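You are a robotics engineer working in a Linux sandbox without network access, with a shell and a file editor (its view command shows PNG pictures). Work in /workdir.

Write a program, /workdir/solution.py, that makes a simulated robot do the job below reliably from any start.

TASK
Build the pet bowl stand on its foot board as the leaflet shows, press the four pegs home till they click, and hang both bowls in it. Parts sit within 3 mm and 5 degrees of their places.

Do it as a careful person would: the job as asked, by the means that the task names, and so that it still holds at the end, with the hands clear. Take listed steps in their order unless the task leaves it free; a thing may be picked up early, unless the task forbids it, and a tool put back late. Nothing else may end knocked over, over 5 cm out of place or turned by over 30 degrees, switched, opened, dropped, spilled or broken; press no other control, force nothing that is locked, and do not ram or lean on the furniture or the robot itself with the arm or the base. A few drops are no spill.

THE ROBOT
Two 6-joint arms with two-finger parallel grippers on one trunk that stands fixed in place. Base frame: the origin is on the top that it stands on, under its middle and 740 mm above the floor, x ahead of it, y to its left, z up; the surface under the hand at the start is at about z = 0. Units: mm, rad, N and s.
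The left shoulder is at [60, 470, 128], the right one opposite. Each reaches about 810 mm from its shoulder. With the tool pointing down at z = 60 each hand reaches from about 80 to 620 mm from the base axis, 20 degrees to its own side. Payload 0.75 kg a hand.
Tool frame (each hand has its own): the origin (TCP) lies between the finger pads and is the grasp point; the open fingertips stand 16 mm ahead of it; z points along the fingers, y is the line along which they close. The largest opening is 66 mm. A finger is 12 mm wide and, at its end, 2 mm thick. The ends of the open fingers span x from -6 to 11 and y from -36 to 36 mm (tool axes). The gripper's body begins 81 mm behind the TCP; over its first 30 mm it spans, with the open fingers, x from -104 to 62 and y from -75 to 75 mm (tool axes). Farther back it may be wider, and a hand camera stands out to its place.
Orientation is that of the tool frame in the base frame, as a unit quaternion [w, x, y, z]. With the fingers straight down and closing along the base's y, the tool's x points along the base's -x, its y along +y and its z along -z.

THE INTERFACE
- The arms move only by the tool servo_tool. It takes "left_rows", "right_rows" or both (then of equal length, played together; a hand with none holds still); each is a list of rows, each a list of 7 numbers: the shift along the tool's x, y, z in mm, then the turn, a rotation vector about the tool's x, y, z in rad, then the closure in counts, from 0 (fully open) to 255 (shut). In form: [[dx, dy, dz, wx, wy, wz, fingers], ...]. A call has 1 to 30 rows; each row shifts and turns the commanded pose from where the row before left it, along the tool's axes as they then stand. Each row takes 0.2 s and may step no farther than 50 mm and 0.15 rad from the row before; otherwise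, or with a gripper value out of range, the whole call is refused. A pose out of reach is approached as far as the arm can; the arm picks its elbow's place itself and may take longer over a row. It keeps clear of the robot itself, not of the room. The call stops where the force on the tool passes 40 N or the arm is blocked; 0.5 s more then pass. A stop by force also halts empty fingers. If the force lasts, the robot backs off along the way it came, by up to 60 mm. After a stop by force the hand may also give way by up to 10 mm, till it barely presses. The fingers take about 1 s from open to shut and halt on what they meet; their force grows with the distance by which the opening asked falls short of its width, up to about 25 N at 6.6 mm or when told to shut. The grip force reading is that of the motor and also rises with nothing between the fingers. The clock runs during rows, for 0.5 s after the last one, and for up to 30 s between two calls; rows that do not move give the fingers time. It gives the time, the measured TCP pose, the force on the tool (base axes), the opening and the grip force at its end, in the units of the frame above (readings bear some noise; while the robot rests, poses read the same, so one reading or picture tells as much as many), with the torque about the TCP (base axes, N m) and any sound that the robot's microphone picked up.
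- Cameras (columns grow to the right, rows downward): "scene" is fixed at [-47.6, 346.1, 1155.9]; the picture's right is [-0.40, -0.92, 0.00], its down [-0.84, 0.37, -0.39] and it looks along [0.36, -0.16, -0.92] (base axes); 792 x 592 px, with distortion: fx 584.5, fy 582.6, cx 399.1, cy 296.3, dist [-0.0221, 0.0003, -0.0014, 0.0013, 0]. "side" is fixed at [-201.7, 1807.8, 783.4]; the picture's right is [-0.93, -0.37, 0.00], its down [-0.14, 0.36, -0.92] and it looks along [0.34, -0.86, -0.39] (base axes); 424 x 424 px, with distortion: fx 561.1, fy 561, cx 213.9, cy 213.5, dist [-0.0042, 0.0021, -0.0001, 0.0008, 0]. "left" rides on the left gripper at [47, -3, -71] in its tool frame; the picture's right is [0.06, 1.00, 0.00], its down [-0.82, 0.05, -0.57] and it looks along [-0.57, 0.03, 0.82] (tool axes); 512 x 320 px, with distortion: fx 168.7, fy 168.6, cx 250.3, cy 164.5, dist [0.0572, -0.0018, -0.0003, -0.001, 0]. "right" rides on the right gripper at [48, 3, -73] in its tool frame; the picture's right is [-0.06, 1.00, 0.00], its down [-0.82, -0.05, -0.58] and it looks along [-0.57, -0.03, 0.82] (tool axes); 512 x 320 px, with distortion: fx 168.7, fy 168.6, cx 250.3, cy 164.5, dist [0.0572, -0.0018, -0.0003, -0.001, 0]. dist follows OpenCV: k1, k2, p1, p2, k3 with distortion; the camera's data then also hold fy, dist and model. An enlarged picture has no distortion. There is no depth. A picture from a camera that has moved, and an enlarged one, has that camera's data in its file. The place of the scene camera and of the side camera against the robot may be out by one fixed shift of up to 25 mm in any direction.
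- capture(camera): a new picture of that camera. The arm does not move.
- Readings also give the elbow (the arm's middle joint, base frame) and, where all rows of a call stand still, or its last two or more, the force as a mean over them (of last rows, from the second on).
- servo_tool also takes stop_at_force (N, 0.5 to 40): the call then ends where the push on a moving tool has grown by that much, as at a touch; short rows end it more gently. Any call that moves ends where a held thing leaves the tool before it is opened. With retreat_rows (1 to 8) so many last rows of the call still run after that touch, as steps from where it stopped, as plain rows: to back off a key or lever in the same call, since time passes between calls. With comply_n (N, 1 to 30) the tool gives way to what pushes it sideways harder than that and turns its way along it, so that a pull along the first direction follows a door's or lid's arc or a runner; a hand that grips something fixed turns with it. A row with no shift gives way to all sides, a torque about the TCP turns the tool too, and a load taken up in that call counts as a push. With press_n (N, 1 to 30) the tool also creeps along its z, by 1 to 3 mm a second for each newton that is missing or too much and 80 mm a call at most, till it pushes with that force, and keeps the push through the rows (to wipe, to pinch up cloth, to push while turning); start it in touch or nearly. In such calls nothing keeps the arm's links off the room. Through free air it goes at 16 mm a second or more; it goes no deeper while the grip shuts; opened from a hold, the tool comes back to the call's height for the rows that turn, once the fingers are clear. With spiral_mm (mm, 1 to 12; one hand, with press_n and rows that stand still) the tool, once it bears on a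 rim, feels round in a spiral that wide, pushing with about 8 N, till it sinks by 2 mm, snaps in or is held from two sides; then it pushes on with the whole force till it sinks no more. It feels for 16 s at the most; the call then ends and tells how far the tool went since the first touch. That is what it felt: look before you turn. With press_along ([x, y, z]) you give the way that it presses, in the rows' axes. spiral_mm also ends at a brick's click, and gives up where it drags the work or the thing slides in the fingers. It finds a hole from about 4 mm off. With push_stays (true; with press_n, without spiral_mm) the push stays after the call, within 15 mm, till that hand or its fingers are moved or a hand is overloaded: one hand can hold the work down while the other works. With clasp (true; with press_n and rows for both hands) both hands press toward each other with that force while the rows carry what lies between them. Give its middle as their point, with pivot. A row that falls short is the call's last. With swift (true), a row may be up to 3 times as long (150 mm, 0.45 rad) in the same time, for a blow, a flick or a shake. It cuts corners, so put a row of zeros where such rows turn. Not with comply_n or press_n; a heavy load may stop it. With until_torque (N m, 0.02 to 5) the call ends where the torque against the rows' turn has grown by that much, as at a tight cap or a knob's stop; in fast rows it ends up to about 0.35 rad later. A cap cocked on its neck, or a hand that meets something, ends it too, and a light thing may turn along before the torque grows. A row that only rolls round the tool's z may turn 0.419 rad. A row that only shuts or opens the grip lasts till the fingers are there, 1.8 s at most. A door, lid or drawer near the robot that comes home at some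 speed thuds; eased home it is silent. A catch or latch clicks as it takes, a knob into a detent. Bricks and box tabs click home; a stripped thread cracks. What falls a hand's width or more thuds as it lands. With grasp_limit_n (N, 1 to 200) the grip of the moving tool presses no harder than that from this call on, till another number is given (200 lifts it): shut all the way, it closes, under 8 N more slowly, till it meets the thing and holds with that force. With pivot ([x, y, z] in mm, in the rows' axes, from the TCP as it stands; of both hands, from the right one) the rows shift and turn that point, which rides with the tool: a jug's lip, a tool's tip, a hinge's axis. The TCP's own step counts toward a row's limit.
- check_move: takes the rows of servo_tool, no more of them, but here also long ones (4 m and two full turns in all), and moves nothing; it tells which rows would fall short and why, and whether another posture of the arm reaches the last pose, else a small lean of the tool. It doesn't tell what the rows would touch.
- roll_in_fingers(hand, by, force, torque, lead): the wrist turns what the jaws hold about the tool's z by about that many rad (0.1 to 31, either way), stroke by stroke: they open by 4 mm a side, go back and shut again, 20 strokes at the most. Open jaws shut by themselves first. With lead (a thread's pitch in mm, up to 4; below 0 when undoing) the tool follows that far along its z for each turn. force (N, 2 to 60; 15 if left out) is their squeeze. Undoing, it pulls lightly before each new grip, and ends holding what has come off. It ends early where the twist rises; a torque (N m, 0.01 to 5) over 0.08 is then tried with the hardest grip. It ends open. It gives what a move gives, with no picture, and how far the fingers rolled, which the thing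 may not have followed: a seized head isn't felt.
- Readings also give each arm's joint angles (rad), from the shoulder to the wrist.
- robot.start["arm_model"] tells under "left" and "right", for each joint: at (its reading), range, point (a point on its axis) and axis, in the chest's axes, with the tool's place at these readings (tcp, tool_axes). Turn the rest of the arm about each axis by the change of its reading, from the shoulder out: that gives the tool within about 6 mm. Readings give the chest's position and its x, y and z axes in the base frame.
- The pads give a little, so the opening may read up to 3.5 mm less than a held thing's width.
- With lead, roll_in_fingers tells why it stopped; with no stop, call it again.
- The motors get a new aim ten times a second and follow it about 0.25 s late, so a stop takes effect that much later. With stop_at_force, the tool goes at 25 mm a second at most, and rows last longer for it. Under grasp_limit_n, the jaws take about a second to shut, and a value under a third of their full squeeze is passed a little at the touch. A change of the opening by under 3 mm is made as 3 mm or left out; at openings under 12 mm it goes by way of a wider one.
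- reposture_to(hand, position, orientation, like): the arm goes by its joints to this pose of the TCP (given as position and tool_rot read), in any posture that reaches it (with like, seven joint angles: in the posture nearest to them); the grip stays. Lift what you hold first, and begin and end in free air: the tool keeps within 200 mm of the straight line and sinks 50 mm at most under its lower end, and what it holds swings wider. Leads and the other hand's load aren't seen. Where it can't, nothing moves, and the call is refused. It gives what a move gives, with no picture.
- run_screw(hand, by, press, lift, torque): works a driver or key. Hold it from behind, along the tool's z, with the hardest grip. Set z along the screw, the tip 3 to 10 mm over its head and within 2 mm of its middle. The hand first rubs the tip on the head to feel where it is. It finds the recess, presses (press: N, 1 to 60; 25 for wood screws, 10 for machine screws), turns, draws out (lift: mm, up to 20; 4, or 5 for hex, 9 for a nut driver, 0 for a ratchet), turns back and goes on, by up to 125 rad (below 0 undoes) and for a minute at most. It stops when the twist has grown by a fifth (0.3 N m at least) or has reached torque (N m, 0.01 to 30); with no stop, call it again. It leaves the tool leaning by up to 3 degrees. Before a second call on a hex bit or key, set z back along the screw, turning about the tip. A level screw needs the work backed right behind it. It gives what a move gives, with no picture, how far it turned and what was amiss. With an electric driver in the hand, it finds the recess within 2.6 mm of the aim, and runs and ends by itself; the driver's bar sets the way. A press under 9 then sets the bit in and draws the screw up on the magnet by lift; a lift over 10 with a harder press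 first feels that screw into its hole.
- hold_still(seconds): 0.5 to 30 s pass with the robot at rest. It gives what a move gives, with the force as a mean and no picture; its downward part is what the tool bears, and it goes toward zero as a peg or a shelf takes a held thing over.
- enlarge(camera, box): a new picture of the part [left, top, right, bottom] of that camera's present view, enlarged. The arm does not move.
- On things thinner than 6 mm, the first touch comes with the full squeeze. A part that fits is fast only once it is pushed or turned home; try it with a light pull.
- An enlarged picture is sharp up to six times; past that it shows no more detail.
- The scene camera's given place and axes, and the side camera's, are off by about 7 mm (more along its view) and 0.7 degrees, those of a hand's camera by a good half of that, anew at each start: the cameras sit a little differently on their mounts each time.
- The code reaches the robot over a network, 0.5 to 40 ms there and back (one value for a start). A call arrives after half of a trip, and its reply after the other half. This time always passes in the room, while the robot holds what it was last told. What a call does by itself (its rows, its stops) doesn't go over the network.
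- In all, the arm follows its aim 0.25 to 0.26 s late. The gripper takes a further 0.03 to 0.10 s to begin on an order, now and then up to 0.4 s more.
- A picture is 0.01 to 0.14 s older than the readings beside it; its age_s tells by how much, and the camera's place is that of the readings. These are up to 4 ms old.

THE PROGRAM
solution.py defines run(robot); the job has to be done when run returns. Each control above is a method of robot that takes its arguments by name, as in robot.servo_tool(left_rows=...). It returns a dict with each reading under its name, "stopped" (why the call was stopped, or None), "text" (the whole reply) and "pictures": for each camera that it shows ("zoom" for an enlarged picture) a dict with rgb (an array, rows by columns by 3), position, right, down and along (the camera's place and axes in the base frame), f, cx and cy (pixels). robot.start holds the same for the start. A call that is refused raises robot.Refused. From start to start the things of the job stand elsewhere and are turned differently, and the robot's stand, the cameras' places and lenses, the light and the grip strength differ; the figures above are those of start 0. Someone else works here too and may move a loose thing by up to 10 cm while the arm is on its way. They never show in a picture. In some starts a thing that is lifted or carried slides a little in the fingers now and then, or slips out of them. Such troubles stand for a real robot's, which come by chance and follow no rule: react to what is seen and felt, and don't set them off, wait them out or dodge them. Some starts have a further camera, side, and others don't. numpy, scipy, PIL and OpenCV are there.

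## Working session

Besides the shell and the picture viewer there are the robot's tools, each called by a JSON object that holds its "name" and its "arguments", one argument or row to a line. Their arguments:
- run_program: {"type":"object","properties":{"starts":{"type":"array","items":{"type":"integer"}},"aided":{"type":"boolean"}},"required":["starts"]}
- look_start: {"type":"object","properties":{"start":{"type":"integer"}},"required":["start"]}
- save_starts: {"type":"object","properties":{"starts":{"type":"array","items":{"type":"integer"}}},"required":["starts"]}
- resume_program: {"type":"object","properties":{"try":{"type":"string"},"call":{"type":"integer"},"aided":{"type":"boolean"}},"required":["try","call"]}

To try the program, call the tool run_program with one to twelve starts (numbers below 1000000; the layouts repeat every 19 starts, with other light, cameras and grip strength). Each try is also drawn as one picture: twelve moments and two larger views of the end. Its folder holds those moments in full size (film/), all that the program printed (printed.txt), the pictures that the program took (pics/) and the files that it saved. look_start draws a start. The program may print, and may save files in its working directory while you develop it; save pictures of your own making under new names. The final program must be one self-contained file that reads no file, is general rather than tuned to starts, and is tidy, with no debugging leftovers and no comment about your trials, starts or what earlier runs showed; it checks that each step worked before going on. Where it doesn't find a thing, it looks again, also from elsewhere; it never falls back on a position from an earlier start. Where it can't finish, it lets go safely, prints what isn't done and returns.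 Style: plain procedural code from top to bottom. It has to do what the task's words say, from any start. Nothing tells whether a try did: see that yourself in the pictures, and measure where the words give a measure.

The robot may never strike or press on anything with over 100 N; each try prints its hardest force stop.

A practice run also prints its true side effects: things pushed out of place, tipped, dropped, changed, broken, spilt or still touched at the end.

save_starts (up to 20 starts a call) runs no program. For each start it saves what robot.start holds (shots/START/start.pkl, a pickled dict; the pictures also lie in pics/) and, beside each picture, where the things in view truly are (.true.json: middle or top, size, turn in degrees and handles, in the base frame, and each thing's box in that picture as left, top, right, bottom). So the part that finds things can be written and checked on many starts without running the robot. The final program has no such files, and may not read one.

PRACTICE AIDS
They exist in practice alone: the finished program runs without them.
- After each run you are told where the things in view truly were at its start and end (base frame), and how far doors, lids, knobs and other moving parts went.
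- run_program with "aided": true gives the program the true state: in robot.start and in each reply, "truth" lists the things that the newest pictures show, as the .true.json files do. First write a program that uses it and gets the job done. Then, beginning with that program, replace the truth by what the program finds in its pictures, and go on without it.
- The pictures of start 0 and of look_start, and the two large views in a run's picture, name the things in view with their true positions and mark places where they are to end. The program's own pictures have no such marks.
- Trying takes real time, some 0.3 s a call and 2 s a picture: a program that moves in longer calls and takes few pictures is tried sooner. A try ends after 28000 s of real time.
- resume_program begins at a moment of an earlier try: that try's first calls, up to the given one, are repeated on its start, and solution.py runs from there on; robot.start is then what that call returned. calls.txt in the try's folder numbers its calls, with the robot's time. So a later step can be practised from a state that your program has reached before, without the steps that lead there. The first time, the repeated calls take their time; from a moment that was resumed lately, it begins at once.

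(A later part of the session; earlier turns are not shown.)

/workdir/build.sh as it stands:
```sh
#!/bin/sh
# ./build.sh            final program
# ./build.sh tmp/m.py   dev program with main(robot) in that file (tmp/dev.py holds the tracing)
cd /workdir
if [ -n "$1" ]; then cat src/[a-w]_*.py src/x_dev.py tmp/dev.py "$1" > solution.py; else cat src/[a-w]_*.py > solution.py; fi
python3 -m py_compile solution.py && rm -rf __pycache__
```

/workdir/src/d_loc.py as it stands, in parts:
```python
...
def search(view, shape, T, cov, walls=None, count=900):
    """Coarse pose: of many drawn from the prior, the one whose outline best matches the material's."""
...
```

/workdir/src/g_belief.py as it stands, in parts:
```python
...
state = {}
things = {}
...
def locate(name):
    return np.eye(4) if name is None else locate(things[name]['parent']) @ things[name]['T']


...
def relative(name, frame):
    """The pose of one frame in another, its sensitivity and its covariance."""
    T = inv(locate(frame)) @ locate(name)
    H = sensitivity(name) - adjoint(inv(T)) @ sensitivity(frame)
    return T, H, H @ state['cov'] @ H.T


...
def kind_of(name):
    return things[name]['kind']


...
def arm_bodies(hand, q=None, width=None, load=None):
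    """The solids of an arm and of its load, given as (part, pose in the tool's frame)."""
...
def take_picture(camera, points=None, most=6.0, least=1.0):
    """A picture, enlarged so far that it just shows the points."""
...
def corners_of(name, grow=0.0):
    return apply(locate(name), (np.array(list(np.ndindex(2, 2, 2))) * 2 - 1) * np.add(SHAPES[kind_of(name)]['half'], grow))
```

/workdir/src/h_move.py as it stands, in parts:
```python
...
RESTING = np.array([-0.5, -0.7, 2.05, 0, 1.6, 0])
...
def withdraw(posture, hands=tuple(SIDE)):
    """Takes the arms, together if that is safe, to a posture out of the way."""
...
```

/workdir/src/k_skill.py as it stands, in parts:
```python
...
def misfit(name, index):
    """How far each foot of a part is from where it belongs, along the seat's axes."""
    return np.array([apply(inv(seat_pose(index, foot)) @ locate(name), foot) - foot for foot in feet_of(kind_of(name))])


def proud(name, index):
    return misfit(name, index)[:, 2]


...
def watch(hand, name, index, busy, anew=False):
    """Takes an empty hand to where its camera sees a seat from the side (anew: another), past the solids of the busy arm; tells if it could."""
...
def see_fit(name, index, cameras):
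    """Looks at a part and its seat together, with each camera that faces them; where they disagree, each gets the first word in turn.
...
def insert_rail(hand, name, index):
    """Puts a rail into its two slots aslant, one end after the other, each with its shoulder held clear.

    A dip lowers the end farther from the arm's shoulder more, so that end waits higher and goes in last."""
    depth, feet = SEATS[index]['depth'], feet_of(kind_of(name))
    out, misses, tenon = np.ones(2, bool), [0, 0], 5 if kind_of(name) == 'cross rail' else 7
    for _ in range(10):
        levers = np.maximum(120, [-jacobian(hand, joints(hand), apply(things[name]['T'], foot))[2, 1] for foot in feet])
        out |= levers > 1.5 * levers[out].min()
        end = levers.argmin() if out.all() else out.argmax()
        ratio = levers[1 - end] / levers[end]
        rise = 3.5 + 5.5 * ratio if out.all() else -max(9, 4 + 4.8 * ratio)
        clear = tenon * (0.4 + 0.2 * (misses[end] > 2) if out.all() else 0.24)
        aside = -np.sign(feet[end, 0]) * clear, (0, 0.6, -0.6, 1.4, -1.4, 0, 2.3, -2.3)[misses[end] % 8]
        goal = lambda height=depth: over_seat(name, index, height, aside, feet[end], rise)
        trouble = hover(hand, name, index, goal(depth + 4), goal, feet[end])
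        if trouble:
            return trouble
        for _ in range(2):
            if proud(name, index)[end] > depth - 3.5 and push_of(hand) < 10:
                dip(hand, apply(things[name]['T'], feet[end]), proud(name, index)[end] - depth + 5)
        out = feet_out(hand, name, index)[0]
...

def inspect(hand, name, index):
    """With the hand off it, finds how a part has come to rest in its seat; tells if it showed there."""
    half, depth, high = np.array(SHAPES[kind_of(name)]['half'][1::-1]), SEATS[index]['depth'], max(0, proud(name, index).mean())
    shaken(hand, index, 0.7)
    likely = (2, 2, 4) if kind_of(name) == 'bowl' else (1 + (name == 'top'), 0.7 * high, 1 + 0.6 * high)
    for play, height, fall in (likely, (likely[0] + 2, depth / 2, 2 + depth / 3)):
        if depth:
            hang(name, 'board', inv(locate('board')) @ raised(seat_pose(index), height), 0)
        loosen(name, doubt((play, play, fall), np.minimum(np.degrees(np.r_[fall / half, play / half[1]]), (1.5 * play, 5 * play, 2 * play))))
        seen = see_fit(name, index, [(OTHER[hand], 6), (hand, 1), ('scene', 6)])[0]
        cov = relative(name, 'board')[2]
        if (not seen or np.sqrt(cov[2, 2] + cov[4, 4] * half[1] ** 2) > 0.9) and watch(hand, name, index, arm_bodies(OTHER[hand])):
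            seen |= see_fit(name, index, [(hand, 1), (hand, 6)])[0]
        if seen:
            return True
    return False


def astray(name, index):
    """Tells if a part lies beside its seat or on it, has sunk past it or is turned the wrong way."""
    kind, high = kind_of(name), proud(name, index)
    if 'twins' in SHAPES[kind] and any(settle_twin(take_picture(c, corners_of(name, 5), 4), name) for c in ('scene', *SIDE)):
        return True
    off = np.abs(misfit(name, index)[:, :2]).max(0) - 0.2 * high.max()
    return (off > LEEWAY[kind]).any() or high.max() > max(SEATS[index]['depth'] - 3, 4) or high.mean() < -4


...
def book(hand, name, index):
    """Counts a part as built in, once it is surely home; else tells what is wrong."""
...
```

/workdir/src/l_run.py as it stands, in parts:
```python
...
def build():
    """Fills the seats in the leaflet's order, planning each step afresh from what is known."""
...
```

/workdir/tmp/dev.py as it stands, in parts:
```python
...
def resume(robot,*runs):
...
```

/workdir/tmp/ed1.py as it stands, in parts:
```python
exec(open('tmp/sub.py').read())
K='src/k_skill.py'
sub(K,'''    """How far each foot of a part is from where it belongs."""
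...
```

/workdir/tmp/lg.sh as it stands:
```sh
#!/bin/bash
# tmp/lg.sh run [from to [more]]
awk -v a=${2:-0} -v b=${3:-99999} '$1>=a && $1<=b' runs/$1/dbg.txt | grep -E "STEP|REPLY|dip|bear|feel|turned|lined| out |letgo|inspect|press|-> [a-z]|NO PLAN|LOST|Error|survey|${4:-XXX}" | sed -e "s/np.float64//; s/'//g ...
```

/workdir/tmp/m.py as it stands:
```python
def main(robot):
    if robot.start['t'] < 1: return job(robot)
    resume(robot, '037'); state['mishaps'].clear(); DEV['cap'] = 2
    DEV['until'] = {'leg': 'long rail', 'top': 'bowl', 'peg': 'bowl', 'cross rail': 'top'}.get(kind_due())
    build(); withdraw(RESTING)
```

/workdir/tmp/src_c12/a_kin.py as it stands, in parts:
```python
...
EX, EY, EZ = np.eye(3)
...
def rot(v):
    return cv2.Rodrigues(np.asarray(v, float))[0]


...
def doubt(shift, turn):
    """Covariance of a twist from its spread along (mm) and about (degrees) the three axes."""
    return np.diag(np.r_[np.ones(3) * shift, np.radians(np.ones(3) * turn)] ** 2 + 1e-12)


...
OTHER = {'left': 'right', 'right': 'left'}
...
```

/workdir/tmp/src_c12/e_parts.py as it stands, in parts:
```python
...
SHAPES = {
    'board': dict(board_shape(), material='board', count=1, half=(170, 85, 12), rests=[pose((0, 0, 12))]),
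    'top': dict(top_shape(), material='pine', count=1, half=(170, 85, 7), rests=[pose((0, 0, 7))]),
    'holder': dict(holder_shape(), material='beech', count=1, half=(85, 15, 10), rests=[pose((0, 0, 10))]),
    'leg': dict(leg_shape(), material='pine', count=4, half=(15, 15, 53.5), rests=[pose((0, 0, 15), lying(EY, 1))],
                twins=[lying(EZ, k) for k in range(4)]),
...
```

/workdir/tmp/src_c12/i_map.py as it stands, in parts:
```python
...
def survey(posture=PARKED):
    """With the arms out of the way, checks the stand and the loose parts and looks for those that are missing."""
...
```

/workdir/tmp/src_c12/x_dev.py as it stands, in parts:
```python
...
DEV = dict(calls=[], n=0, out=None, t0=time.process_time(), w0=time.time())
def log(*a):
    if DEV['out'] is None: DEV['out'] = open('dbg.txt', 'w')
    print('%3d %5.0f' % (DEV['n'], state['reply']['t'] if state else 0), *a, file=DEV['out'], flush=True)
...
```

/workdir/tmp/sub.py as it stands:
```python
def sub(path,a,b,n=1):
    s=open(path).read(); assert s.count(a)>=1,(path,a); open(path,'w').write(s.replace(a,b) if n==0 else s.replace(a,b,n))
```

```bash
cd /workdir && cat >> tmp/dev.py <<'EOF'
def truth_now(tag=''):
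    """aided only: the stand's parts in the board's true frame"""
    r=state['robot'].capture(camera='scene'); T=r.get('truth')
    if not T: return
    T=T['things'] if isinstance(T,dict) else T
    b=[t for t in T if t['name']=='foot board']
    if not b: return
    c=np.array(b[0]['centre']); yaw=np.radians(b[0]['yaw']); B=locate('board')
    if np.cos(yaw)*B[0,0]+np.sin(yaw)*B[1,0]<0: yaw+=np.pi
    R=rot(EZ*yaw); out=[]
    for t in T:
        p=R.T@(np.array(t['centre'])-c)
        if abs(p[0])<175 and abs(p[1])<90 and t is not b[0]: out.append('%s %s t%s z%s'%(t['name'][:9],p.round(1).tolist(),t.get('tilt'),t.get('foot_top_z')))
    log('TRUTH',tag,*['\n      '+o for o in out]); return out
EOF
cat > tmp/t1.py <<'EOF'
def main(robot):
    resume(robot, '038'); state['mishaps'].clear(); DEV['cap'] = 2
    withdraw(RESTING)
    for o in truth_now() or ['none']: print(o)
    print([t for t in DEV['truth'] if 'leg' in t['name']][:1] if isinstance(DEV['truth'],list) else DEV['truth'])
    take_picture('scene', np.vstack([corners_of('board',5), corners_of('board',5)+EZ*100]), 6)
    for i in range(1,5): take_picture('scene', corners_of(state['seated'][i],5), 6)
EOF
./build.sh tmp/t1.py; sed -i "s/'037'/'038'/" tmp/m.py; head -3 runs/038_start237/calls.txt
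```

```text
1 0.8 s reposture_to
2 6.7 s servo_tool
3 7.4 s reposture_to
```

{"name": "resume_program", "arguments": {
  "try": "038_start237",
  "call": 518,
  "aided": true
}}

```text
start 237: the program ran to its end; ended at 578 s after 9 calls; force stops 0; side effects: none; picture: runs/039_start237/film.png
truly, at the start (base frame, mm): foot board middle [169.0, 216.0, 12.0], turned 15.0 degrees; stand leg middle [177.0, -307.0, 15.0], turned -151.0 degrees; stand leg middle [263.0, -301.0, 15.0], turned -170.0 degrees; stand leg middle [312.0, -254.0, 15.0], turned -170.0 degrees; stand leg middle [369.0, -286.0, 15.0], turned -178.0 degrees; long rail middle [407.0, 188.0, 14.0], turned -89.0 degrees; end rail middle [402.0, 565.0, 14.0], turned -175.0 degrees; long rail middle [448.0, 189.0, 14.0], turned -89.0 degrees; end rail middle [381.0, 646.0, 14.0], turned 146.0 degrees; narrow cross rail middle [515.0, -256.0, 10.0], turned 162.0 degrees; two-hole stand top middle [350.0, 448.0, 7.0], turned -1.0 degrees; steel pet bowl middle [171.0, -84.0, 20.0], turned -111.0 degrees; steel pet bowl middle [410.0, -116.0, 20.0], turned -89.0 degrees; dark peg middle [500.0, 253.0, 25.0], turned -93.0 degrees; dark peg middle [498.0, 209.0, 25.0], turned -93.0 degrees; dark peg middle [380.0, -6.0, 7.0], turned 144.0 degrees
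truly, at the end (base frame, mm): foot board middle [169.0, 216.0, 12.0], turned 15.0 degrees; stand leg middle [45.0, 115.0, 61.0], turned 15.0 degrees; stand leg middle [326.0, 189.0, 61.0], turned 105.0 degrees; stand leg middle [12.0, 243.0, 61.0], turned -75.0 degrees; stand leg middle [292.0, 317.0, 61.0], turned -165.0 degrees; long rail middle [152.0, 280.0, 100.0], turned -165.0 degrees; end rail middle [309.0, 253.0, 100.0], turned 105.0 degrees; long rail middle [186.0, 152.0, 100.0], turned 15.0 degrees; end rail middle [29.0, 179.0, 100.0], turned 105.0 degrees; narrow cross rail middle [515.0, -256.0, 10.0], turned 162.0 degrees; two-hole stand top middle [350.0, 448.0, 7.0], turned -1.0 degrees; steel pet bowl middle [171.0, -84.0, 20.0], turned -111.0 degrees; steel pet bowl middle [410.0, -116.0, 20.0], turned -89.0 degrees; dark peg middle [500.0, 253.0, 25.0], turned -93.0 degrees; dark peg middle [498.0, 209.0, 25.0], turned -93.0 degrees; dark peg middle [380.0, -6.0, 7.0], turned 144.0 degrees
resume 038_start237/ck_518.pkl
stand leg [-145.9, -65.5, 49.0] t0 z[7.0, 114.0]
stand leg [144.7, -66.7, 49.0] t0 z[7.0, 114.0]
stand leg [-144.7, 66.7, 49.0] t0 z[7.0, 114.0]
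stand leg [144.9, 65.7, 49.0] t0 z[7.0, 114.0]
long rail [0.1, 66.2, 88.0] t0 z[86.0, 114.0]
end rail [144.8, -0.5, 88.0] t0 z[86.0, 114.0]
long rail [-0.1, -66.2, 88.0] t0 z[86.0, 114.0]
end rail [-144.8, 0.5, 88.0] t0 z[86.0, 114.0]
[{'name': 'stand leg', 'centre': [45.0, 115.0, 61.0], 'size': [30.0, 30.0, 107.0], 'yaw': 15.0, 'tilt': 0, 'foot_top_z': [7.0, 114.0]}]
seated 8 cpu 4 wall 511
```

{"name": "resume_program", "arguments": {
  "try": "038_start237",
  "call": 593,
  "aided": true
}}

```text
start 237: the program ran to its end; ended at 664 s after 9 calls; force stops 0; side effects: none; picture: runs/040_start237/film.png
truly, at the start (base frame, mm): foot board middle [169.0, 216.0, 12.0], turned 15.0 degrees; stand leg middle [177.0, -307.0, 15.0], turned -151.0 degrees; stand leg middle [263.0, -301.0, 15.0], turned -170.0 degrees; stand leg middle [312.0, -254.0, 15.0], turned -170.0 degrees; stand leg middle [369.0, -286.0, 15.0], turned -178.0 degrees; long rail middle [407.0, 188.0, 14.0], turned -89.0 degrees; end rail middle [402.0, 565.0, 14.0], turned -175.0 degrees; long rail middle [448.0, 189.0, 14.0], turned -89.0 degrees; end rail middle [381.0, 646.0, 14.0], turned 146.0 degrees; narrow cross rail middle [515.0, -256.0, 10.0], turned 162.0 degrees; two-hole stand top middle [350.0, 448.0, 7.0], turned -1.0 degrees; steel pet bowl middle [171.0, -84.0, 20.0], turned -111.0 degrees; steel pet bowl middle [410.0, -116.0, 20.0], turned -89.0 degrees; dark peg middle [500.0, 253.0, 25.0], turned -93.0 degrees; dark peg middle [498.0, 209.0, 25.0], turned -93.0 degrees; dark peg middle [380.0, -6.0, 7.0], turned 144.0 degrees
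truly, at the end (base frame, mm): foot board middle [169.0, 216.0, 12.0], turned 15.0 degrees; stand leg middle [46.0, 114.0, 61.0], turned 15.0 degrees; stand leg middle [326.0, 188.0, 61.0], turned 105.0 degrees; stand leg middle [12.0, 244.0, 61.0], turned -75.0 degrees; stand leg middle [292.0, 318.0, 61.0], turned -165.0 degrees; long rail middle [152.0, 282.0, 100.0], turned -165.0 degrees; end rail middle [309.0, 254.0, 101.0], turned 105.0 degrees; long rail middle [186.0, 150.0, 100.0], turned 15.0 degrees; end rail middle [29.0, 180.0, 101.0], turned 105.0 degrees; narrow cross rail middle [169.0, 214.0, 106.0], turned -75.0 degrees; two-hole stand top middle [350.0, 448.0, 7.0], turned -1.0 degrees; steel pet bowl middle [171.0, -84.0, 20.0], turned -111.0 degrees; steel pet bowl middle [410.0, -116.0, 20.0], turned -89.0 degrees; dark peg middle [500.0, 253.0, 25.0], turned -93.0 degrees; dark peg middle [498.0, 209.0, 25.0], turned -93.0 degrees; dark peg middle [380.0, -6.0, 7.0], turned 144.0 degrees
resume 038_start229/ck_576.pkl
stand leg [-145.2, -66.7, 49.0] t1 z[7.0, 115.0]
stand leg [144.4, -67.7, 49.0] t1 z[7.0, 115.0]
stand leg [-144.4, 67.7, 49.0] t2 z[7.0, 115.0]
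stand leg [145.2, 66.7, 49.0] t1 z[7.0, 115.0]
long rail [0.7, 68.2, 88.0] t1 z[86.0, 115.0]
end rail [145.1, 0.5, 89.0] t0 z[87.0, 115.0]
long rail [-0.7, -68.2, 88.0] t1 z[86.0, 114.0]
end rail [-144.5, 1.5, 89.0] t0 z[87.0, 115.0]
narrow cr [-0.5, -1.9, 94.0] t1 z[96.0, 116.0]
[{'name': 'stand leg', 'centre': [46.0, 114.0, 61.0], 'size': [30.0, 30.0, 107.0], 'yaw': 15.0, 'tilt': 1, 'foot_top_z': [7.0, 115.0]}]
seated 8 cpu 2 wall 90
```

{"name": "resume_program", "arguments": {
  "try": "038_start234",
  "call": 743,
  "aided": true
}}

```text
start 234: the program ran to its end; ended at 730 s after 8 calls; force stops 0; side effects: none; picture: runs/041_start234/film.png
truly, at the start (base frame, mm): foot board middle [262.0, 124.0, 12.0], turned 93.0 degrees; stand leg middle [137.0, -301.0, 15.0], turned 179.0 degrees; stand leg middle [235.0, -297.0, 15.0], turned 157.0 degrees; stand leg middle [341.0, -330.0, 15.0], turned -155.0 degrees; stand leg middle [432.0, -332.0, 15.0], turned -148.0 degrees; long rail middle [431.0, 137.0, 14.0], turned -78.0 degrees; end rail middle [476.0, 543.0, 14.0], turned 6.0 degrees; long rail middle [511.0, 74.0, 14.0], turned -89.0 degrees; end rail middle [308.0, 602.0, 14.0], turned 10.0 degrees; narrow cross rail middle [632.0, -251.0, 10.0], turned 71.0 degrees; two-hole stand top middle [395.0, 400.0, 7.0], turned 0.0 degrees; steel pet bowl middle [214.0, -157.0, 20.0], turned -89.0 degrees; steel pet bowl middle [401.0, -177.0, 20.0], turned -89.0 degrees; dark peg middle [556.0, -108.0, 7.0], turned 39.0 degrees; dark peg middle [537.0, 286.0, 7.0], turned 51.0 degrees; dark peg middle [418.0, -57.0, 7.0], turned 70.0 degrees
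truly, at the end (base frame, mm): foot board middle [262.0, 124.0, 12.0], turned 93.0 degrees; stand leg middle [321.0, 273.0, 61.0], turned -176.0 degrees; stand leg middle [203.0, -25.0, 61.0], turned 3.0 degrees; stand leg middle [187.0, 265.0, 61.0], turned -87.0 degrees; stand leg middle [337.0, -17.0, 61.0], turned 93.0 degrees; long rail middle [194.0, 120.0, 100.0], turned -87.0 degrees; end rail middle [253.0, 269.0, 101.0], turned 3.0 degrees; long rail middle [330.0, 128.0, 100.0], turned 93.0 degrees; end rail middle [270.0, -21.0, 101.0], turned -177.0 degrees; narrow cross rail middle [265.0, 123.0, 105.0], turned -176.0 degrees; two-hole stand top middle [395.0, 400.0, 7.0], turned 0.0 degrees; steel pet bowl middle [214.0, -157.0, 20.0], turned -89.0 degrees; steel pet bowl middle [401.0, -177.0, 20.0], turned -89.0 degrees; dark peg middle [556.0, -108.0, 7.0], turned 39.0 degrees; dark peg middle [537.0, 286.0, 7.0], turned 51.0 degrees; dark peg middle [418.0, -57.0, 7.0], turned 70.0 degrees
resume 038_start234/ck_743.pkl
stand leg [145.7, -66.7, 49.0] t1 z[7.0, 115.0]
stand leg [-145.7, 66.7, 49.0] t1 z[7.0, 115.0]
stand leg [144.7, 67.5, 49.0] t1 z[7.0, 115.0]
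stand leg [-144.7, -67.5, 49.0] t1 z[7.0, 115.0]
long rail [-0.4, 68.1, 88.0] t1 z[86.0, 114.0]
end rail [145.3, 1.4, 89.0] t0 z[87.0, 115.0]
long rail [0.4, -68.1, 88.0] t1 z[86.0, 115.0]
end rail [-145.2, -0.4, 89.0] t0 z[87.0, 115.0]
narrow cr [-1.2, -2.9, 93.0] t1 z[94.0, 116.0]
[{'name': 'stand leg', 'centre': [321.0, 273.0, 61.0], 'size': [30.0, 30.0, 107.0], 'yaw': -176.0, 'tilt': 1, 'foot_top_z': [7.0, 115.0]}]
seated 9 cpu 3 wall 688
```

```bash
cd /workdir && tmp/lg.sh 038_start234 649 743 | cut -c1-120
```

```text
649 662 STEP place left 9 40.9 [(left, 60)] 0.2 cpu 0
664 676 lined 60.0 tilt 23 [[-1.3 -0.2 32.7] [-1.9 0.7 24.6]] [-0.3 4.2 0.4]
665 678 dip 9.6 [[-1.6 -1.4 24.2] [-2.1 0.0 16.5]] [-1.5 4. 0.8] F [1.8, 0.2, 5.7]
666 679 dip 1.5 [[-2.4 -2.6 22.1] [-2.9 -0.7 14.8]] [-1.7 3.8 0.9] F [-0.3, 0.5, 7.8]
668 679 out [1 1] 1 [[-2.1 -2.9 19.1] [-2.4 -0.6 18.1]] [-1.6 0.8 1.1]
675 682 lined 60.0 tilt 26 [[-0.9 1.8 33.8] [-1.6 1.2 24.2]] [ 0.3 4.6 -0.3]
676 684 dip 9.2 [[-1.2 2.1 23.8] [-1.9 1.1 15.0]] [-0.9 4.2 -0.4] F [-0.7, 1.9, 4.7]
678 684 out [1 1] 1 [[-0.9 1.7 20.5] [-1.2 0.8 18.4]] [-1. 1. -0.4]
686 688 lined 60.0 tilt 29 [[-1.1 -0.4 33.8] [-2.1 -0.0 24.6]] [0.6 4.4 0.2]
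687 690 dip 9.6 [[-2.4 -2.7 23.9] [-3.3 -1.9 15.6]] [-0.8 4. 0.4] F [0.3, 1.1, 4.6]
689 690 out [1 0] 0 [[-2.4 -2.7 22.4] [-3.2 -2.0 16.7]] [-0.8 2.7 0.4]
699 696 lined -60.0 tilt 30 [[0.7 -0.1 24.5] [-0.3 1.2 16.0]] [0.1 4. 0.6]
700 697 dip 9.5 [[0.4 -0.7 14.6] [-0.5 0.3 6.3]] [-1.5 3.9 0.5] F [1.7, 3.2, 3.3]
702 697 out [0 1] 1 [[1.8 -0.8 5.1] [0.6 0.3 16.9]] [-1.5 -5.6 0.5]
708 699 lined 60.0 tilt 31 [[0.3 -0.5 14.6] [-0.8 0.1 24.2]] [-0.2 -4.5 0.3]
709 700 dip 9.2 [[-0.1 -0.6 4.8] [-1.2 -0.1 14.5]] [-1.4 -4.6 0.2] F [-0.7, 0.0, 5.3]
711 700 out [0 1] 1 [[1.5 -0.7 1.4] [-0.6 -0.4 18.8]] [-1.5 -8.3 0.1]
719 705 lined 60.0 tilt 34 [[0.1 0.1 11.5] [-0.7 1.8 22.6]] [ 0.3 -5.2 0.8]
720 706 dip 7.6 [[-0.0 -1.4 4.9] [-0.8 0.9 15.8]] [-0.5 -5.2 1.1] F [0.8, -1.1, 6.3]
722 706 out [0 1] 1 [[0.1 -1.5 2.6] [-1.2 0.6 18.5]] [-0.7 -7.5 0.9]
731 711 lined 60.0 tilt 37 [[-0.1 -2.0 13.5] [-0.9 -0.8 23.9]] [ 0.4 -4.9 0.6]
732 713 dip 8.9 [[-1.1 -3.1 3.0] [-1.9 -0.9 14.1]] [-1. -5.3 1. ] F [-3.3, 5.7, 2.1]
734 713 out [0 0] 0 [[-1.2 -3.1 2.4] [-2.1 -1.0 14.4]] [-1.1 -5.7 0.9]
737 716 out [0 0] 0 [[-1.1 -0.8 -0.5] [-1.4 -0.4 0.1]] [-0.1 -0.2 0.2]
737 716 letgo [[-1.1 -0.8 -0.5] [-1.4 -0.4 0.1]] [-0.1 -0.2 0.2] F [1.2, -0.3, 3.6]
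743 720 inspect True [[1.4 -0.4 -0.3] [-3.8 0.6 0.1]] [-2.1 -0.1 0.5] sd [0.4 0.4 0.3 1. 0.3 0.2]
743 720 STEP pick left top 55.5 [(left, 0)] 0.0 cpu 0
```

```bash
cd /workdir && cat > tmp/st.py <<'EOF'
import re,glob,collections,numpy as np
sp=collections.defaultdict(list); mixed=[]; n=0
for f in sorted(glob.glob('runs/03[678]_*/dbg.txt')):
    L=open(f).read().split('\n'); name=None; start=0
    for i,l in enumerate(L):
        m=re.search(r'STEP pick \w+ (.*?) [\d.]+ \[',l)
        if m: name=m.group(1)
        if 'letgo' in l or 'pressed' in l or 'centre ' in l: start=i
        if ' inspect ' in l:
            n+=1
            v=[(x.split()[3],'True' in x,float(re.search(r'(True|False) ([\d.]+)',x).group(2))) for x in L[start:i] if re.search(r'obs \w+ %s (True|False)'%name,x)]
            start=i
            if any(not a[1] for a in v): mixed.append((f[5:17],l.split()[0],name,'T' if 'inspect True' in l else 'F',' '.join('%s%s%.0f'%(a[0][0],'+' if a[1] else '-',a[2]*100) for a in v)))
            m=re.search(r'\[\[(\S+) (\S+) (\S+)\] \[(\S+) (\S+) (\S+)\]\]',l)
            if m and 'rail' in name: sp[name[:4]].append(round(float(m.group(1))-float(m.group(4)),1))
for k,v in sp.items(): print(k,sorted(v))
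print(n,len(mixed))
for m in mixed:
    if 'bowl' not in m[2]: print(*m)
EOF
python3 tmp/st.py
```

```text
long [-0.8, -0.7, -0.6, -0.5, -0.5, -0.5, -0.5, -0.5, -0.4, -0.3, -0.3, -0.3, -0.2, -0.2, -0.2, -0.2, -0.2, -0.1, -0.1, -0.1, -0.1, 0.0, 0.0, 0.0, 0.0, 0.0, 0.1, 0.1, 0.1, 0.2, 0.2, 0.2, 0.2, 0.2, 0.2, 0.3, 0.3, 0.3, 0.4, 0.4, 0.4, 0.5, 0.6, 1.1]
end  [-0.5, -0.5, -0.5, -0.4, -0.3, -0.3, -0.3, -0.3, -0.3, -0.3, -0.3, -0.2, -0.2, -0.2, -0.2, -0.2, -0.1, -0.1, -0.1, 0.0, 0.0, 0.0, 0.0, 0.0, 0.0, 0.0, 0.0, 0.0, 0.1, 0.1, 0.1, 0.1, 0.1, 0.1, 0.1, 0.2, 0.2, 0.2, 0.2, 0.3, 0.3, 0.3, 0.4, 0.6, 0.7]
cros [-0.3, -0.1, -0.1, 0.1, 0.1, 0.1, 0.2, 0.2, 0.3, 0.3, 0.3, 0.4, 0.4, 0.7, 0.8, 0.9, 0.9, 0.9, 0.9, 1.0, 1.0, 4.2, 5.2]
452 62
036_start191 1225 peg 3 T r-73 s+100
037_start209 1077 peg 4 T r-73 s+100
037_start211 1209 peg 2 T r-61 s+100
037_start216 377 long rail 1 T r+100 s-60
037_start216 512 end rail 1 T r+96 s-0
037_start216 803 peg 1 T r-72
037_start221 117 leg 3 T r+71 s-35
037_start222 850 cross rail T r+100 s+99 r+100 r-96
037_start222 1095 peg 2 T r-68 s+100
037_start223 117 leg 4 T r+86 s-42
037_start224 666 cross rail T r-100 s+100
037_start224 846 peg 3 T r-70 s+100
037_start225 855 peg 3 T r-73 r-60 r+100
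037_start225 931 peg 2 T r-60 r-47 r+95
037_start226 197 leg 4 T r-55
038_start228 983 peg 1 T r+96 s-35 s-41 r+96 s+100 r+96
038_start228 1171 peg 3 T r-66 s+89 s+89 r-64 s+89 r-64
038_start229 184 leg 2 T r+99 s+100 s+100 r-41
038_start229 506 end rail 1 T r+97 s-41 s+77 r+88
038_start231 672 cross rail T r+89 s-41
038_start232 462 long rail 1 T r+94 s-54 s-55 r+94 s-57 r+94
038_start232 468 long rail 1 T r+94 s-53
038_start232 690 end rail 2 T r-65 r+98 s-36 s-54 r-65
038_start232 1086 peg 3 T r-69 s+91 r-69 s+89 s+90 r-70
038_start236 440 long rail 2 T r+97 s-97 s+97 r+86
038_start236 931 peg 2 T r-72 s+98 r+84 s+98 s+98 r+78
038_start236 1125 peg 1 T r-70 s+100 s+100 r-75 s+100 r-73
038_start237 593 cross rail T r+99 s-54 s+81 r+65
038_start237 611 cross rail T r-16 s+71 s+69 r-20 s+90 r-17
038_start238 345 long rail 1 T r+93 s-55 s-48 r+97
038_start238 782 peg 2 T r-65 s+98 r+100 s+98
038_start239 593 end rail 1 T r+99 s-39 s+79 r+99
038_start239 1057 peg 2 T r-67 s+98 r-67 s+98 s+98 r-60
038_start239 1151 peg 3 T r-38 s+100 r-43 s+98 s+100 r-41
038_start240 817 peg 2 T r-47 s+100 r-55 s+100 s+100 r-49
038_start241 350 leg 3 T r+91 s-59
038_start241 609 end rail 1 T r+68 s-27 s+100 r+66
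038_start241 977 peg 3 T r-58 s+100 r+81 s+100
038_start241 1072 peg 2 T r-72 s+98 s+98 r+76
```

```bash
cd /workdir && cat > tmp/st.py <<'EOF'
import re,glob,collections,numpy as np
sp=collections.defaultdict(list)
H={'leg':15,'long':136,'end':57,'cross':63,'top':170,'peg':9,'bowl':63}
for f in sorted(glob.glob('runs/03[678]_*/dbg.txt')):
    L=open(f).read().split('\n'); name=None; start=0
    for i,l in enumerate(L):
        m=re.search(r'STEP pick \w+ (.*?) [\d.]+ \[',l)
        if m: name=m.group(1)
        if ' inspect True' in l:
            s=[float(x) for x in l.split('sd [')[1].strip(' ]').split()]; k=name.split()[0]
            sp[k].append(round(np.hypot(s[2],np.radians(s[4])*H[k]),1))
for k,v in sp.items(): print(k,len(v),sorted(v)[-10:])
EOF
python3 tmp/st.py
```

```text
peg 118 [np.float64(0.7), np.float64(0.7), np.float64(0.7), np.float64(0.7), np.float64(0.7), np.float64(0.7), np.float64(0.7), np.float64(0.7), np.float64(0.8), np.float64(0.9)]
leg 103 [np.float64(0.4), np.float64(0.4), np.float64(0.5), np.float64(0.5), np.float64(0.5), np.float64(0.5), np.float64(0.5), np.float64(0.7), np.float64(0.7), np.float64(0.7)]
long 44 [np.float64(0.6), np.float64(0.6), np.float64(0.6), np.float64(0.6), np.float64(0.6), np.float64(0.6), np.float64(0.6), np.float64(0.6), np.float64(0.6), np.float64(0.6)]
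end 45 [np.float64(0.5), np.float64(0.6), np.float64(0.6), np.float64(0.6), np.float64(0.6), np.float64(0.6), np.float64(0.6), np.float64(0.6), np.float64(0.6), np.float64(0.6)]
cross 23 [np.float64(0.5), np.float64(0.5), np.float64(0.6), np.float64(0.6), np.float64(0.6), np.float64(0.6), np.float64(0.6), np.float64(0.7), np.float64(0.7), np.float64(2.7)]
top 48 [np.float64(0.4), np.float64(0.4), np.float64(0.4), np.float64(0.4), np.float64(0.4), np.float64(0.4), np.float64(0.4), np.float64(0.4), np.float64(0.5), np.float64(0.8)]
bowl 71 [np.float64(0.6), np.float64(0.6), np.float64(0.6), np.float64(0.7), np.float64(0.7), np.float64(0.7), np.float64(0.7), np.float64(0.7), np.float64(0.8), np.float64(0.9)]
```

```bash
cd /workdir && cat > tmp/e.py <<'EOF'
from sub import sub
p='src/k_skill.py'
sub(p,'''def inspect(hand, name, index):
    """With the hand off it, finds how a part has come to rest in its seat; tells if it showed there."""''','''def vagueness(name):
    """How far the height of a part's ends above the board may be out."""
    cov = relative(name, 'board')[2]
    return np.sqrt(cov[2, 2] + cov[4, 4] * SHAPES[kind_of(name)]['half'][0] ** 2)


def inspect(hand, name, index):
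    """With the hand off it, finds how a part has come to rest in its seat; tells if it showed there beyond doubt."""''')
sub(p,'''        cov = relative(name, 'board')[2]
        if (not seen or np.sqrt(cov[2, 2] + cov[4, 4] * half[1] ** 2) > 0.9) and watch(hand, name, index, arm_bodies(OTHER[hand])):
            seen |= see_fit(name, index, [(hand, 1), (hand, 6)])[0]
        if seen:
''','''        if (not seen or vagueness(name) > 0.9) and watch(hand, name, index, arm_bodies(OTHER[hand])):
            seen |= see_fit(name, index, [(hand, 1), (hand, 6)])[0]
        if seen and vagueness(name) < 1.5:
''')
sub(p,'''    """Tells if a part lies beside its seat or on it, has sunk past it or is turned the wrong way."""
    kind, high = kind_of(name), proud(name, index)
''','''    """Tells if a part lies beside its seat or on it, has sunk past it or is turned the wrong way.

    A rail whose tenon has gone down beside its slot shows by spreading the frame."""
    kind, high = kind_of(name), proud(name, index)
    if 'rail' in kind and misfit(name, index)[:, 0] @ (1, -1) > 2.4:
        return True
''')
sub(p,'''    out, misses, tenon = np.ones(2, bool), [0, 0], 5 if kind_of(name) == 'cross rail' else 7
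''','''    out, misses, (first, second) = np.ones(2, bool), [0, 0], (1.5, 1.1) if kind_of(name) == 'cross rail' else (2.8, 1.7)
''')
sub(p,'''        clear = tenon * (0.4 + 0.2 * (misses[end] > 2) if out.all() else 0.24)
''','''        clear = first * (1 + 0.5 * (misses[end] > 2)) if out.all() else second
''')
EOF
PYTHONPATH=tmp python3 tmp/e.py
cat > tmp/t1.py <<'EOF'
def main(robot):
    resume(robot, '038_start234'); state['mishaps'].clear(); DEV['cap'] = 2; DEV['until']='top'
    name=state['seated'].pop(9); DEV['name'],DEV['seat']=name,9; things[name]['left in']='left',9
    print(book('left',name,9)); survey()
    try: build()
    except Enough: pass
    withdraw(RESTING)
    for o in truth_now() or ['none']: print(o)
EOF
./build.sh tmp/t1.py
```

```text
(no output)
```

{"name": "resume_program", "arguments": {
  "try": "038_start234",
  "call": 743,
  "aided": true
}}

```text
start 234: the program ran to its end; ended at 885 s after 200 calls; force stops 0; side effects: none; picture: runs/042_start234/film.png
truly, at the start (base frame, mm): foot board middle [262.0, 124.0, 12.0], turned 93.0 degrees; stand leg middle [137.0, -301.0, 15.0], turned 179.0 degrees; stand leg middle [235.0, -297.0, 15.0], turned 157.0 degrees; stand leg middle [341.0, -330.0, 15.0], turned -155.0 degrees; stand leg middle [432.0, -332.0, 15.0], turned -148.0 degrees; long rail middle [431.0, 137.0, 14.0], turned -78.0 degrees; end rail middle [476.0, 543.0, 14.0], turned 6.0 degrees; long rail middle [511.0, 74.0, 14.0], turned -89.0 degrees; end rail middle [308.0, 602.0, 14.0], turned 10.0 degrees; narrow cross rail middle [632.0, -251.0, 10.0], turned 71.0 degrees; two-hole stand top middle [395.0, 400.0, 7.0], turned 0.0 degrees; steel pet bowl middle [214.0, -157.0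, 20.0], turned -89.0 degrees; steel pet bowl middle [401.0, -177.0, 20.0], turned -89.0 degrees; dark peg middle [556.0, -108.0, 7.0], turned 39.0 degrees; dark peg middle [537.0, 286.0, 7.0], turned 51.0 degrees; dark peg middle [418.0, -57.0, 7.0], turned 70.0 degrees
truly, at the end (base frame, mm): foot board middle [262.0, 124.0, 12.0], turned 93.0 degrees; stand leg middle [320.0, 273.0, 61.0], turned -176.0 degrees; stand leg middle [204.0, -24.0, 61.0], turned 3.0 degrees; stand leg middle [188.0, 265.0, 61.0], turned -87.0 degrees; stand leg middle [336.0, -17.0, 61.0], turned 93.0 degrees; long rail middle [196.0, 120.0, 100.0], turned -87.0 degrees; end rail middle [254.0, 269.0, 100.0], turned 3.0 degrees; long rail middle [328.0, 128.0, 100.0], turned 93.0 degrees; end rail middle [270.0, -21.0, 100.0], turned -177.0 degrees; narrow cross rail middle [263.0, 124.0, 104.0], turned -177.0 degrees; two-hole stand top middle [395.0, 400.0, 7.0], turned 0.0 degrees; steel pet bowl middle [214.0, -157.0, 20.0], turned -89.0 degrees; steel pet bowl middle [401.0, -177.0, 20.0], turned -89.0 degrees; dark peg middle [556.0, -108.0, 7.0], turned 39.0 degrees; dark peg middle [537.0, 286.0, 7.0], turned 51.0 degrees; dark peg middle [418.0, -57.0, 7.0], turned 70.0 degrees
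resume 038_start234/ck_743.pkl
not in its seat
cross rail place not in its seat
stand leg [145.8, -65.7, 49.0] t0 z[7.0, 114.0]
stand leg [-144.8, 65.7, 49.0] t0 z[7.0, 114.0]
stand leg [144.7, 66.5, 49.0] t0 z[7.0, 114.0]
stand leg [-144.7, -66.5, 49.0] t0 z[7.0, 114.0]
long rail [-0.5, 66.1, 88.0] t0 z[86.0, 114.0]
end rail [145.2, 0.4, 88.0] t0 z[86.0, 114.0]
long rail [0.5, -66.1, 88.0] t0 z[86.0, 114.0]
end rail [-145.2, -0.4, 88.0] t0 z[86.0, 114.0]
narrow cr [-0.1, -1.0, 92.0] t0 z[94.0, 114.0]
seated 9 cpu 21 wall 236
```

```bash
cd /workdir && tmp/lg.sh 042_start234 743 2000 astray | cut -c1-120
```

```text
746 720 inspect True [[1.5 -0.1 -0.2] [-3.8 0.7 0.2]] [-1.7 -0.1 0.4] sd [0.4 0.4 0.3 1. 0.3 0.2]
746 720 astray cross rail 9 -> True 
750 724 inspect True [[0.9 0.9 0.4] [-3.8 1.2 0.7]] [-1.1 -0.2 0.1] sd [0.2 0.4 0.2 0.9 0.3 0.2]
750 724 astray cross rail 9 -> True 
750 724 make_sure left cross rail 9 -> not in its seat cpu 1.5
762 738 survey -> . cpu 1.5
762 738 STEP pick left cross rail 42 [(left, 0)] 0.0 cpu 0
774 757 STEP place left 9 40.9 [(left, 60)] -0.0 cpu 0
786 765 lined 60.0 tilt 4 [[3.2 0.5 34.3] [-1.1 0.5 24.7]] [ 0.3 4.6 -0. ]
787 767 dip 9.7 [[3.2 0.2 23.7] [-0.9 -0.0 14.7]] [-0.9 4.3 -0.1] F [0.6, 3.3, 3.5]
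789 767 out [1 1] 1 [[3.4 0.1 21.9] [-0.6 -0.1 16.7]] [-0.9 2.5 -0.1]
800 774 lined 60.0 tilt 6 [[0.6 1.5 32.6] [-1.0 0.6 23.7]] [ 0.3 4.2 -0.5]
801 775 dip 8.7 [[-1.0 1.9 26.7] [-2.6 0.8 18.4]] [-0.2 3.9 -0.5] F [-2.0, 4.4, 3.6]
802 776 dip 3.4 [[-2.3 2.0 25.3] [-3.8 1.1 17.1]] [-0.2 3.8 -0.4] F [-2.1, 3.7, 3.9]
804 776 out [1 1] 1 [[-1.7 1.6 23.1] [-3.0 0.7 18.2]] [-0.3 2.3 -0.4]
812 781 lined 60.0 tilt 8 [[-0.2 0.7 34.2] [-1.8 -0.9 22.6]] [ 0.3 5.4 -0.8]
813 782 dip 7.6 [[0.2 2.0 28.9] [-1.4 -0.1 17.8]] [-0.2 5.2 -1. ] F [-2.1, 6.6, 1.4]
814 784 dip 2.8 [[-0.0 2.6 28.2] [-1.6 0.4 17.1]] [-0.2 5.2 -1. ] F [-1.1, 4.9, 2.6]
816 784 out [1 1] 0 [[-0.0 2.5 27.6] [-1.5 0.3 17.8]] [-0.3 4.6 -1. ]
825 788 lined 60.0 tilt 8 [[-1.4 3.2 33.2] [-2.8 1.6 24.6]] [ 0.6 4. -0.8]
826 790 dip 9.6 [[-0.7 3.9 24.2] [-2.0 2.2 16.5]] [-0.5 3.6 -0.8] F [0.7, 0.1, 3.2]
827 791 dip 1.5 [[-0.8 4.2 24.0] [-2.1 2.4 16.2]] [-0.4 3.6 -0.8] F [-0.4, 3.7, 2.8]
829 791 out [1 0] 0 [[-0.8 4.1 23.9] [-2.2 2.3 16.2]] [-0.7 3.6 -0.8]
837 795 lined -60.0 tilt 8 [[1.5 0.4 22.9] [0.2 1.3 15.4]] [0.5 3.5 0.4]
838 796 dip 7.9 [[0.9 -0.2 15.4] [-0.4 0.8 8.7]] [-0.4 3.2 0.5] F [0.1, 0.0, 3.9]
840 796 out [0 0] 0 [[0.9 -0.4 14.8] [-0.3 1.0 9.2]] [-0.6 2.6 0.7]
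843 798 out [0 0] 0 [[0.3 1.5 3.5] [-0.9 1.6 3.5]] [ 0.1 -0. 0.1]
846 800 out [0 0] 0 [[0.4 1.0 1.4] [-0.8 0.9 1.3]] [ 0.1 -0. -0. ]
846 800 letgo [[0.4 1.0 1.4] [-0.8 0.9 1.3]] [ 0.1 -0. -0. ] F [4.6, -7.4, -0.6]
852 804 inspect True [[2.7 -1.0 1.3] [-3.2 1.0 1.1]] [-2.8 -0. 0.9] sd [0.3 0.4 0.4 1.1 0.4 0.3]
852 804 astray cross rail 9 -> True 
856 808 inspect True [[0.6 -0.1 2.6] [-4.3 2.2 2.6]] [ 0.3 -0.1 1.1] sd [0.2 0.4 0.3 1. 0.3 0.2]
856 808 astray cross rail 9 -> True 
856 808 make_sure left cross rail 9 -> not in its seat cpu 2.1
856 808 place . -> not in its seat cpu 8.6
868 822 survey -> . cpu 1.6
868 822 STEP pick left cross rail 42 [(left, 0)] 0.5 cpu 0
881 843 STEP place left 9 40.9 [(left, 60)] 0.5 cpu 0
892 850 lined 60.0 tilt 5 [[2.5 0.5 33.6] [-1.0 0.4 24.5]] [ 0.2 4.8 -0. ]
893 852 dip 9.5 [[2.4 0.5 25.6] [-1.1 0.4 16.9]] [-0.8 4.6 -0. ] F [0.8, 1.7, 5.9]
894 853 dip 1.9 [[2.4 0.5 25.1] [-1.1 0.5 16.3]] [-0.7 4.6 -0. ] F [1.9, -1.1, 7.2]
896 853 out [1 1] 1 [[3.8 0.6 23.2] [0.5 0.4 18.4]] [-0.8 2.7 -0.1]
903 856 lined 60.0 tilt 6 [[0.2 1.4 34.4] [-1.1 0.7 24.7]] [ 0.1 4.7 -0.4]
904 858 dip 9.7 [[0.4 2.3 27.3] [-0.9 1.6 18.5]] [-0.7 4.3 -0.3] F [-1.9, 6.6, 0.8]
905 859 dip 3.5 [[0.2 2.7 26.8] [-1.1 1.7 18.1]] [-0.8 4.3 -0.4] F [-2.4, 6.0, 3.0]
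907 859 out [1 1] 0 [[-0.1 2.7 25.7] [-1.1 1.7 19.0]] [-0.8 3.3 -0.5]
918 866 lined 60.0 tilt 8 [[-0.8 0.0 33.1] [-2.1 -0.3 22.9]] [ 0.5 4.9 -0.2]
919 867 dip 7.9 [[-1.9 -1.4 24.9] [-3.0 -1.4 15.8]] [-0.5 4.4 0. ] F [0.2, -0.1, 5.3]
921 867 out [1 0] 0 [[-2.0 -1.4 23.9] [-3.0 -1.3 16.6]] [-0.6 3.6 0.1]
928 870 lined -60.0 tilt 8 [[1.0 0.0 22.8] [0.1 -0.4 15.2]] [-0.1 3.7 -0.2]
929 871 dip 7.8 [[2.4 -1.1 13.5] [1.5 -1.3 6.9]] [-1.2 3.3 -0.1] F [-0.6, 1.3, 1.9]
931 871 out [0 0] 0 [[2.4 -1.0 12.6] [1.6 -1.4 7.4]] [-1.3 2.6 -0.2]
934 873 out [0 0] 0 [[-0.5 0.7 0.2] [-1.2 0.0 0.7]] [-0.2 -0.1 -0.3]
934 873 letgo [[-0.5 0.7 0.2] [-1.2 0.0 0.7]] [-0.2 -0.1 -0.3] F [-1.0, -0.5, 3.4]
940 877 inspect True [[0.8 -1.7 -0.1] [0.0 -1.3 -0.1]] [-4.8 0. 0.2] sd [0.3 0.4 0.4 1. 0.4 0.3]
940 877 astray cross rail 9 -> False 
```

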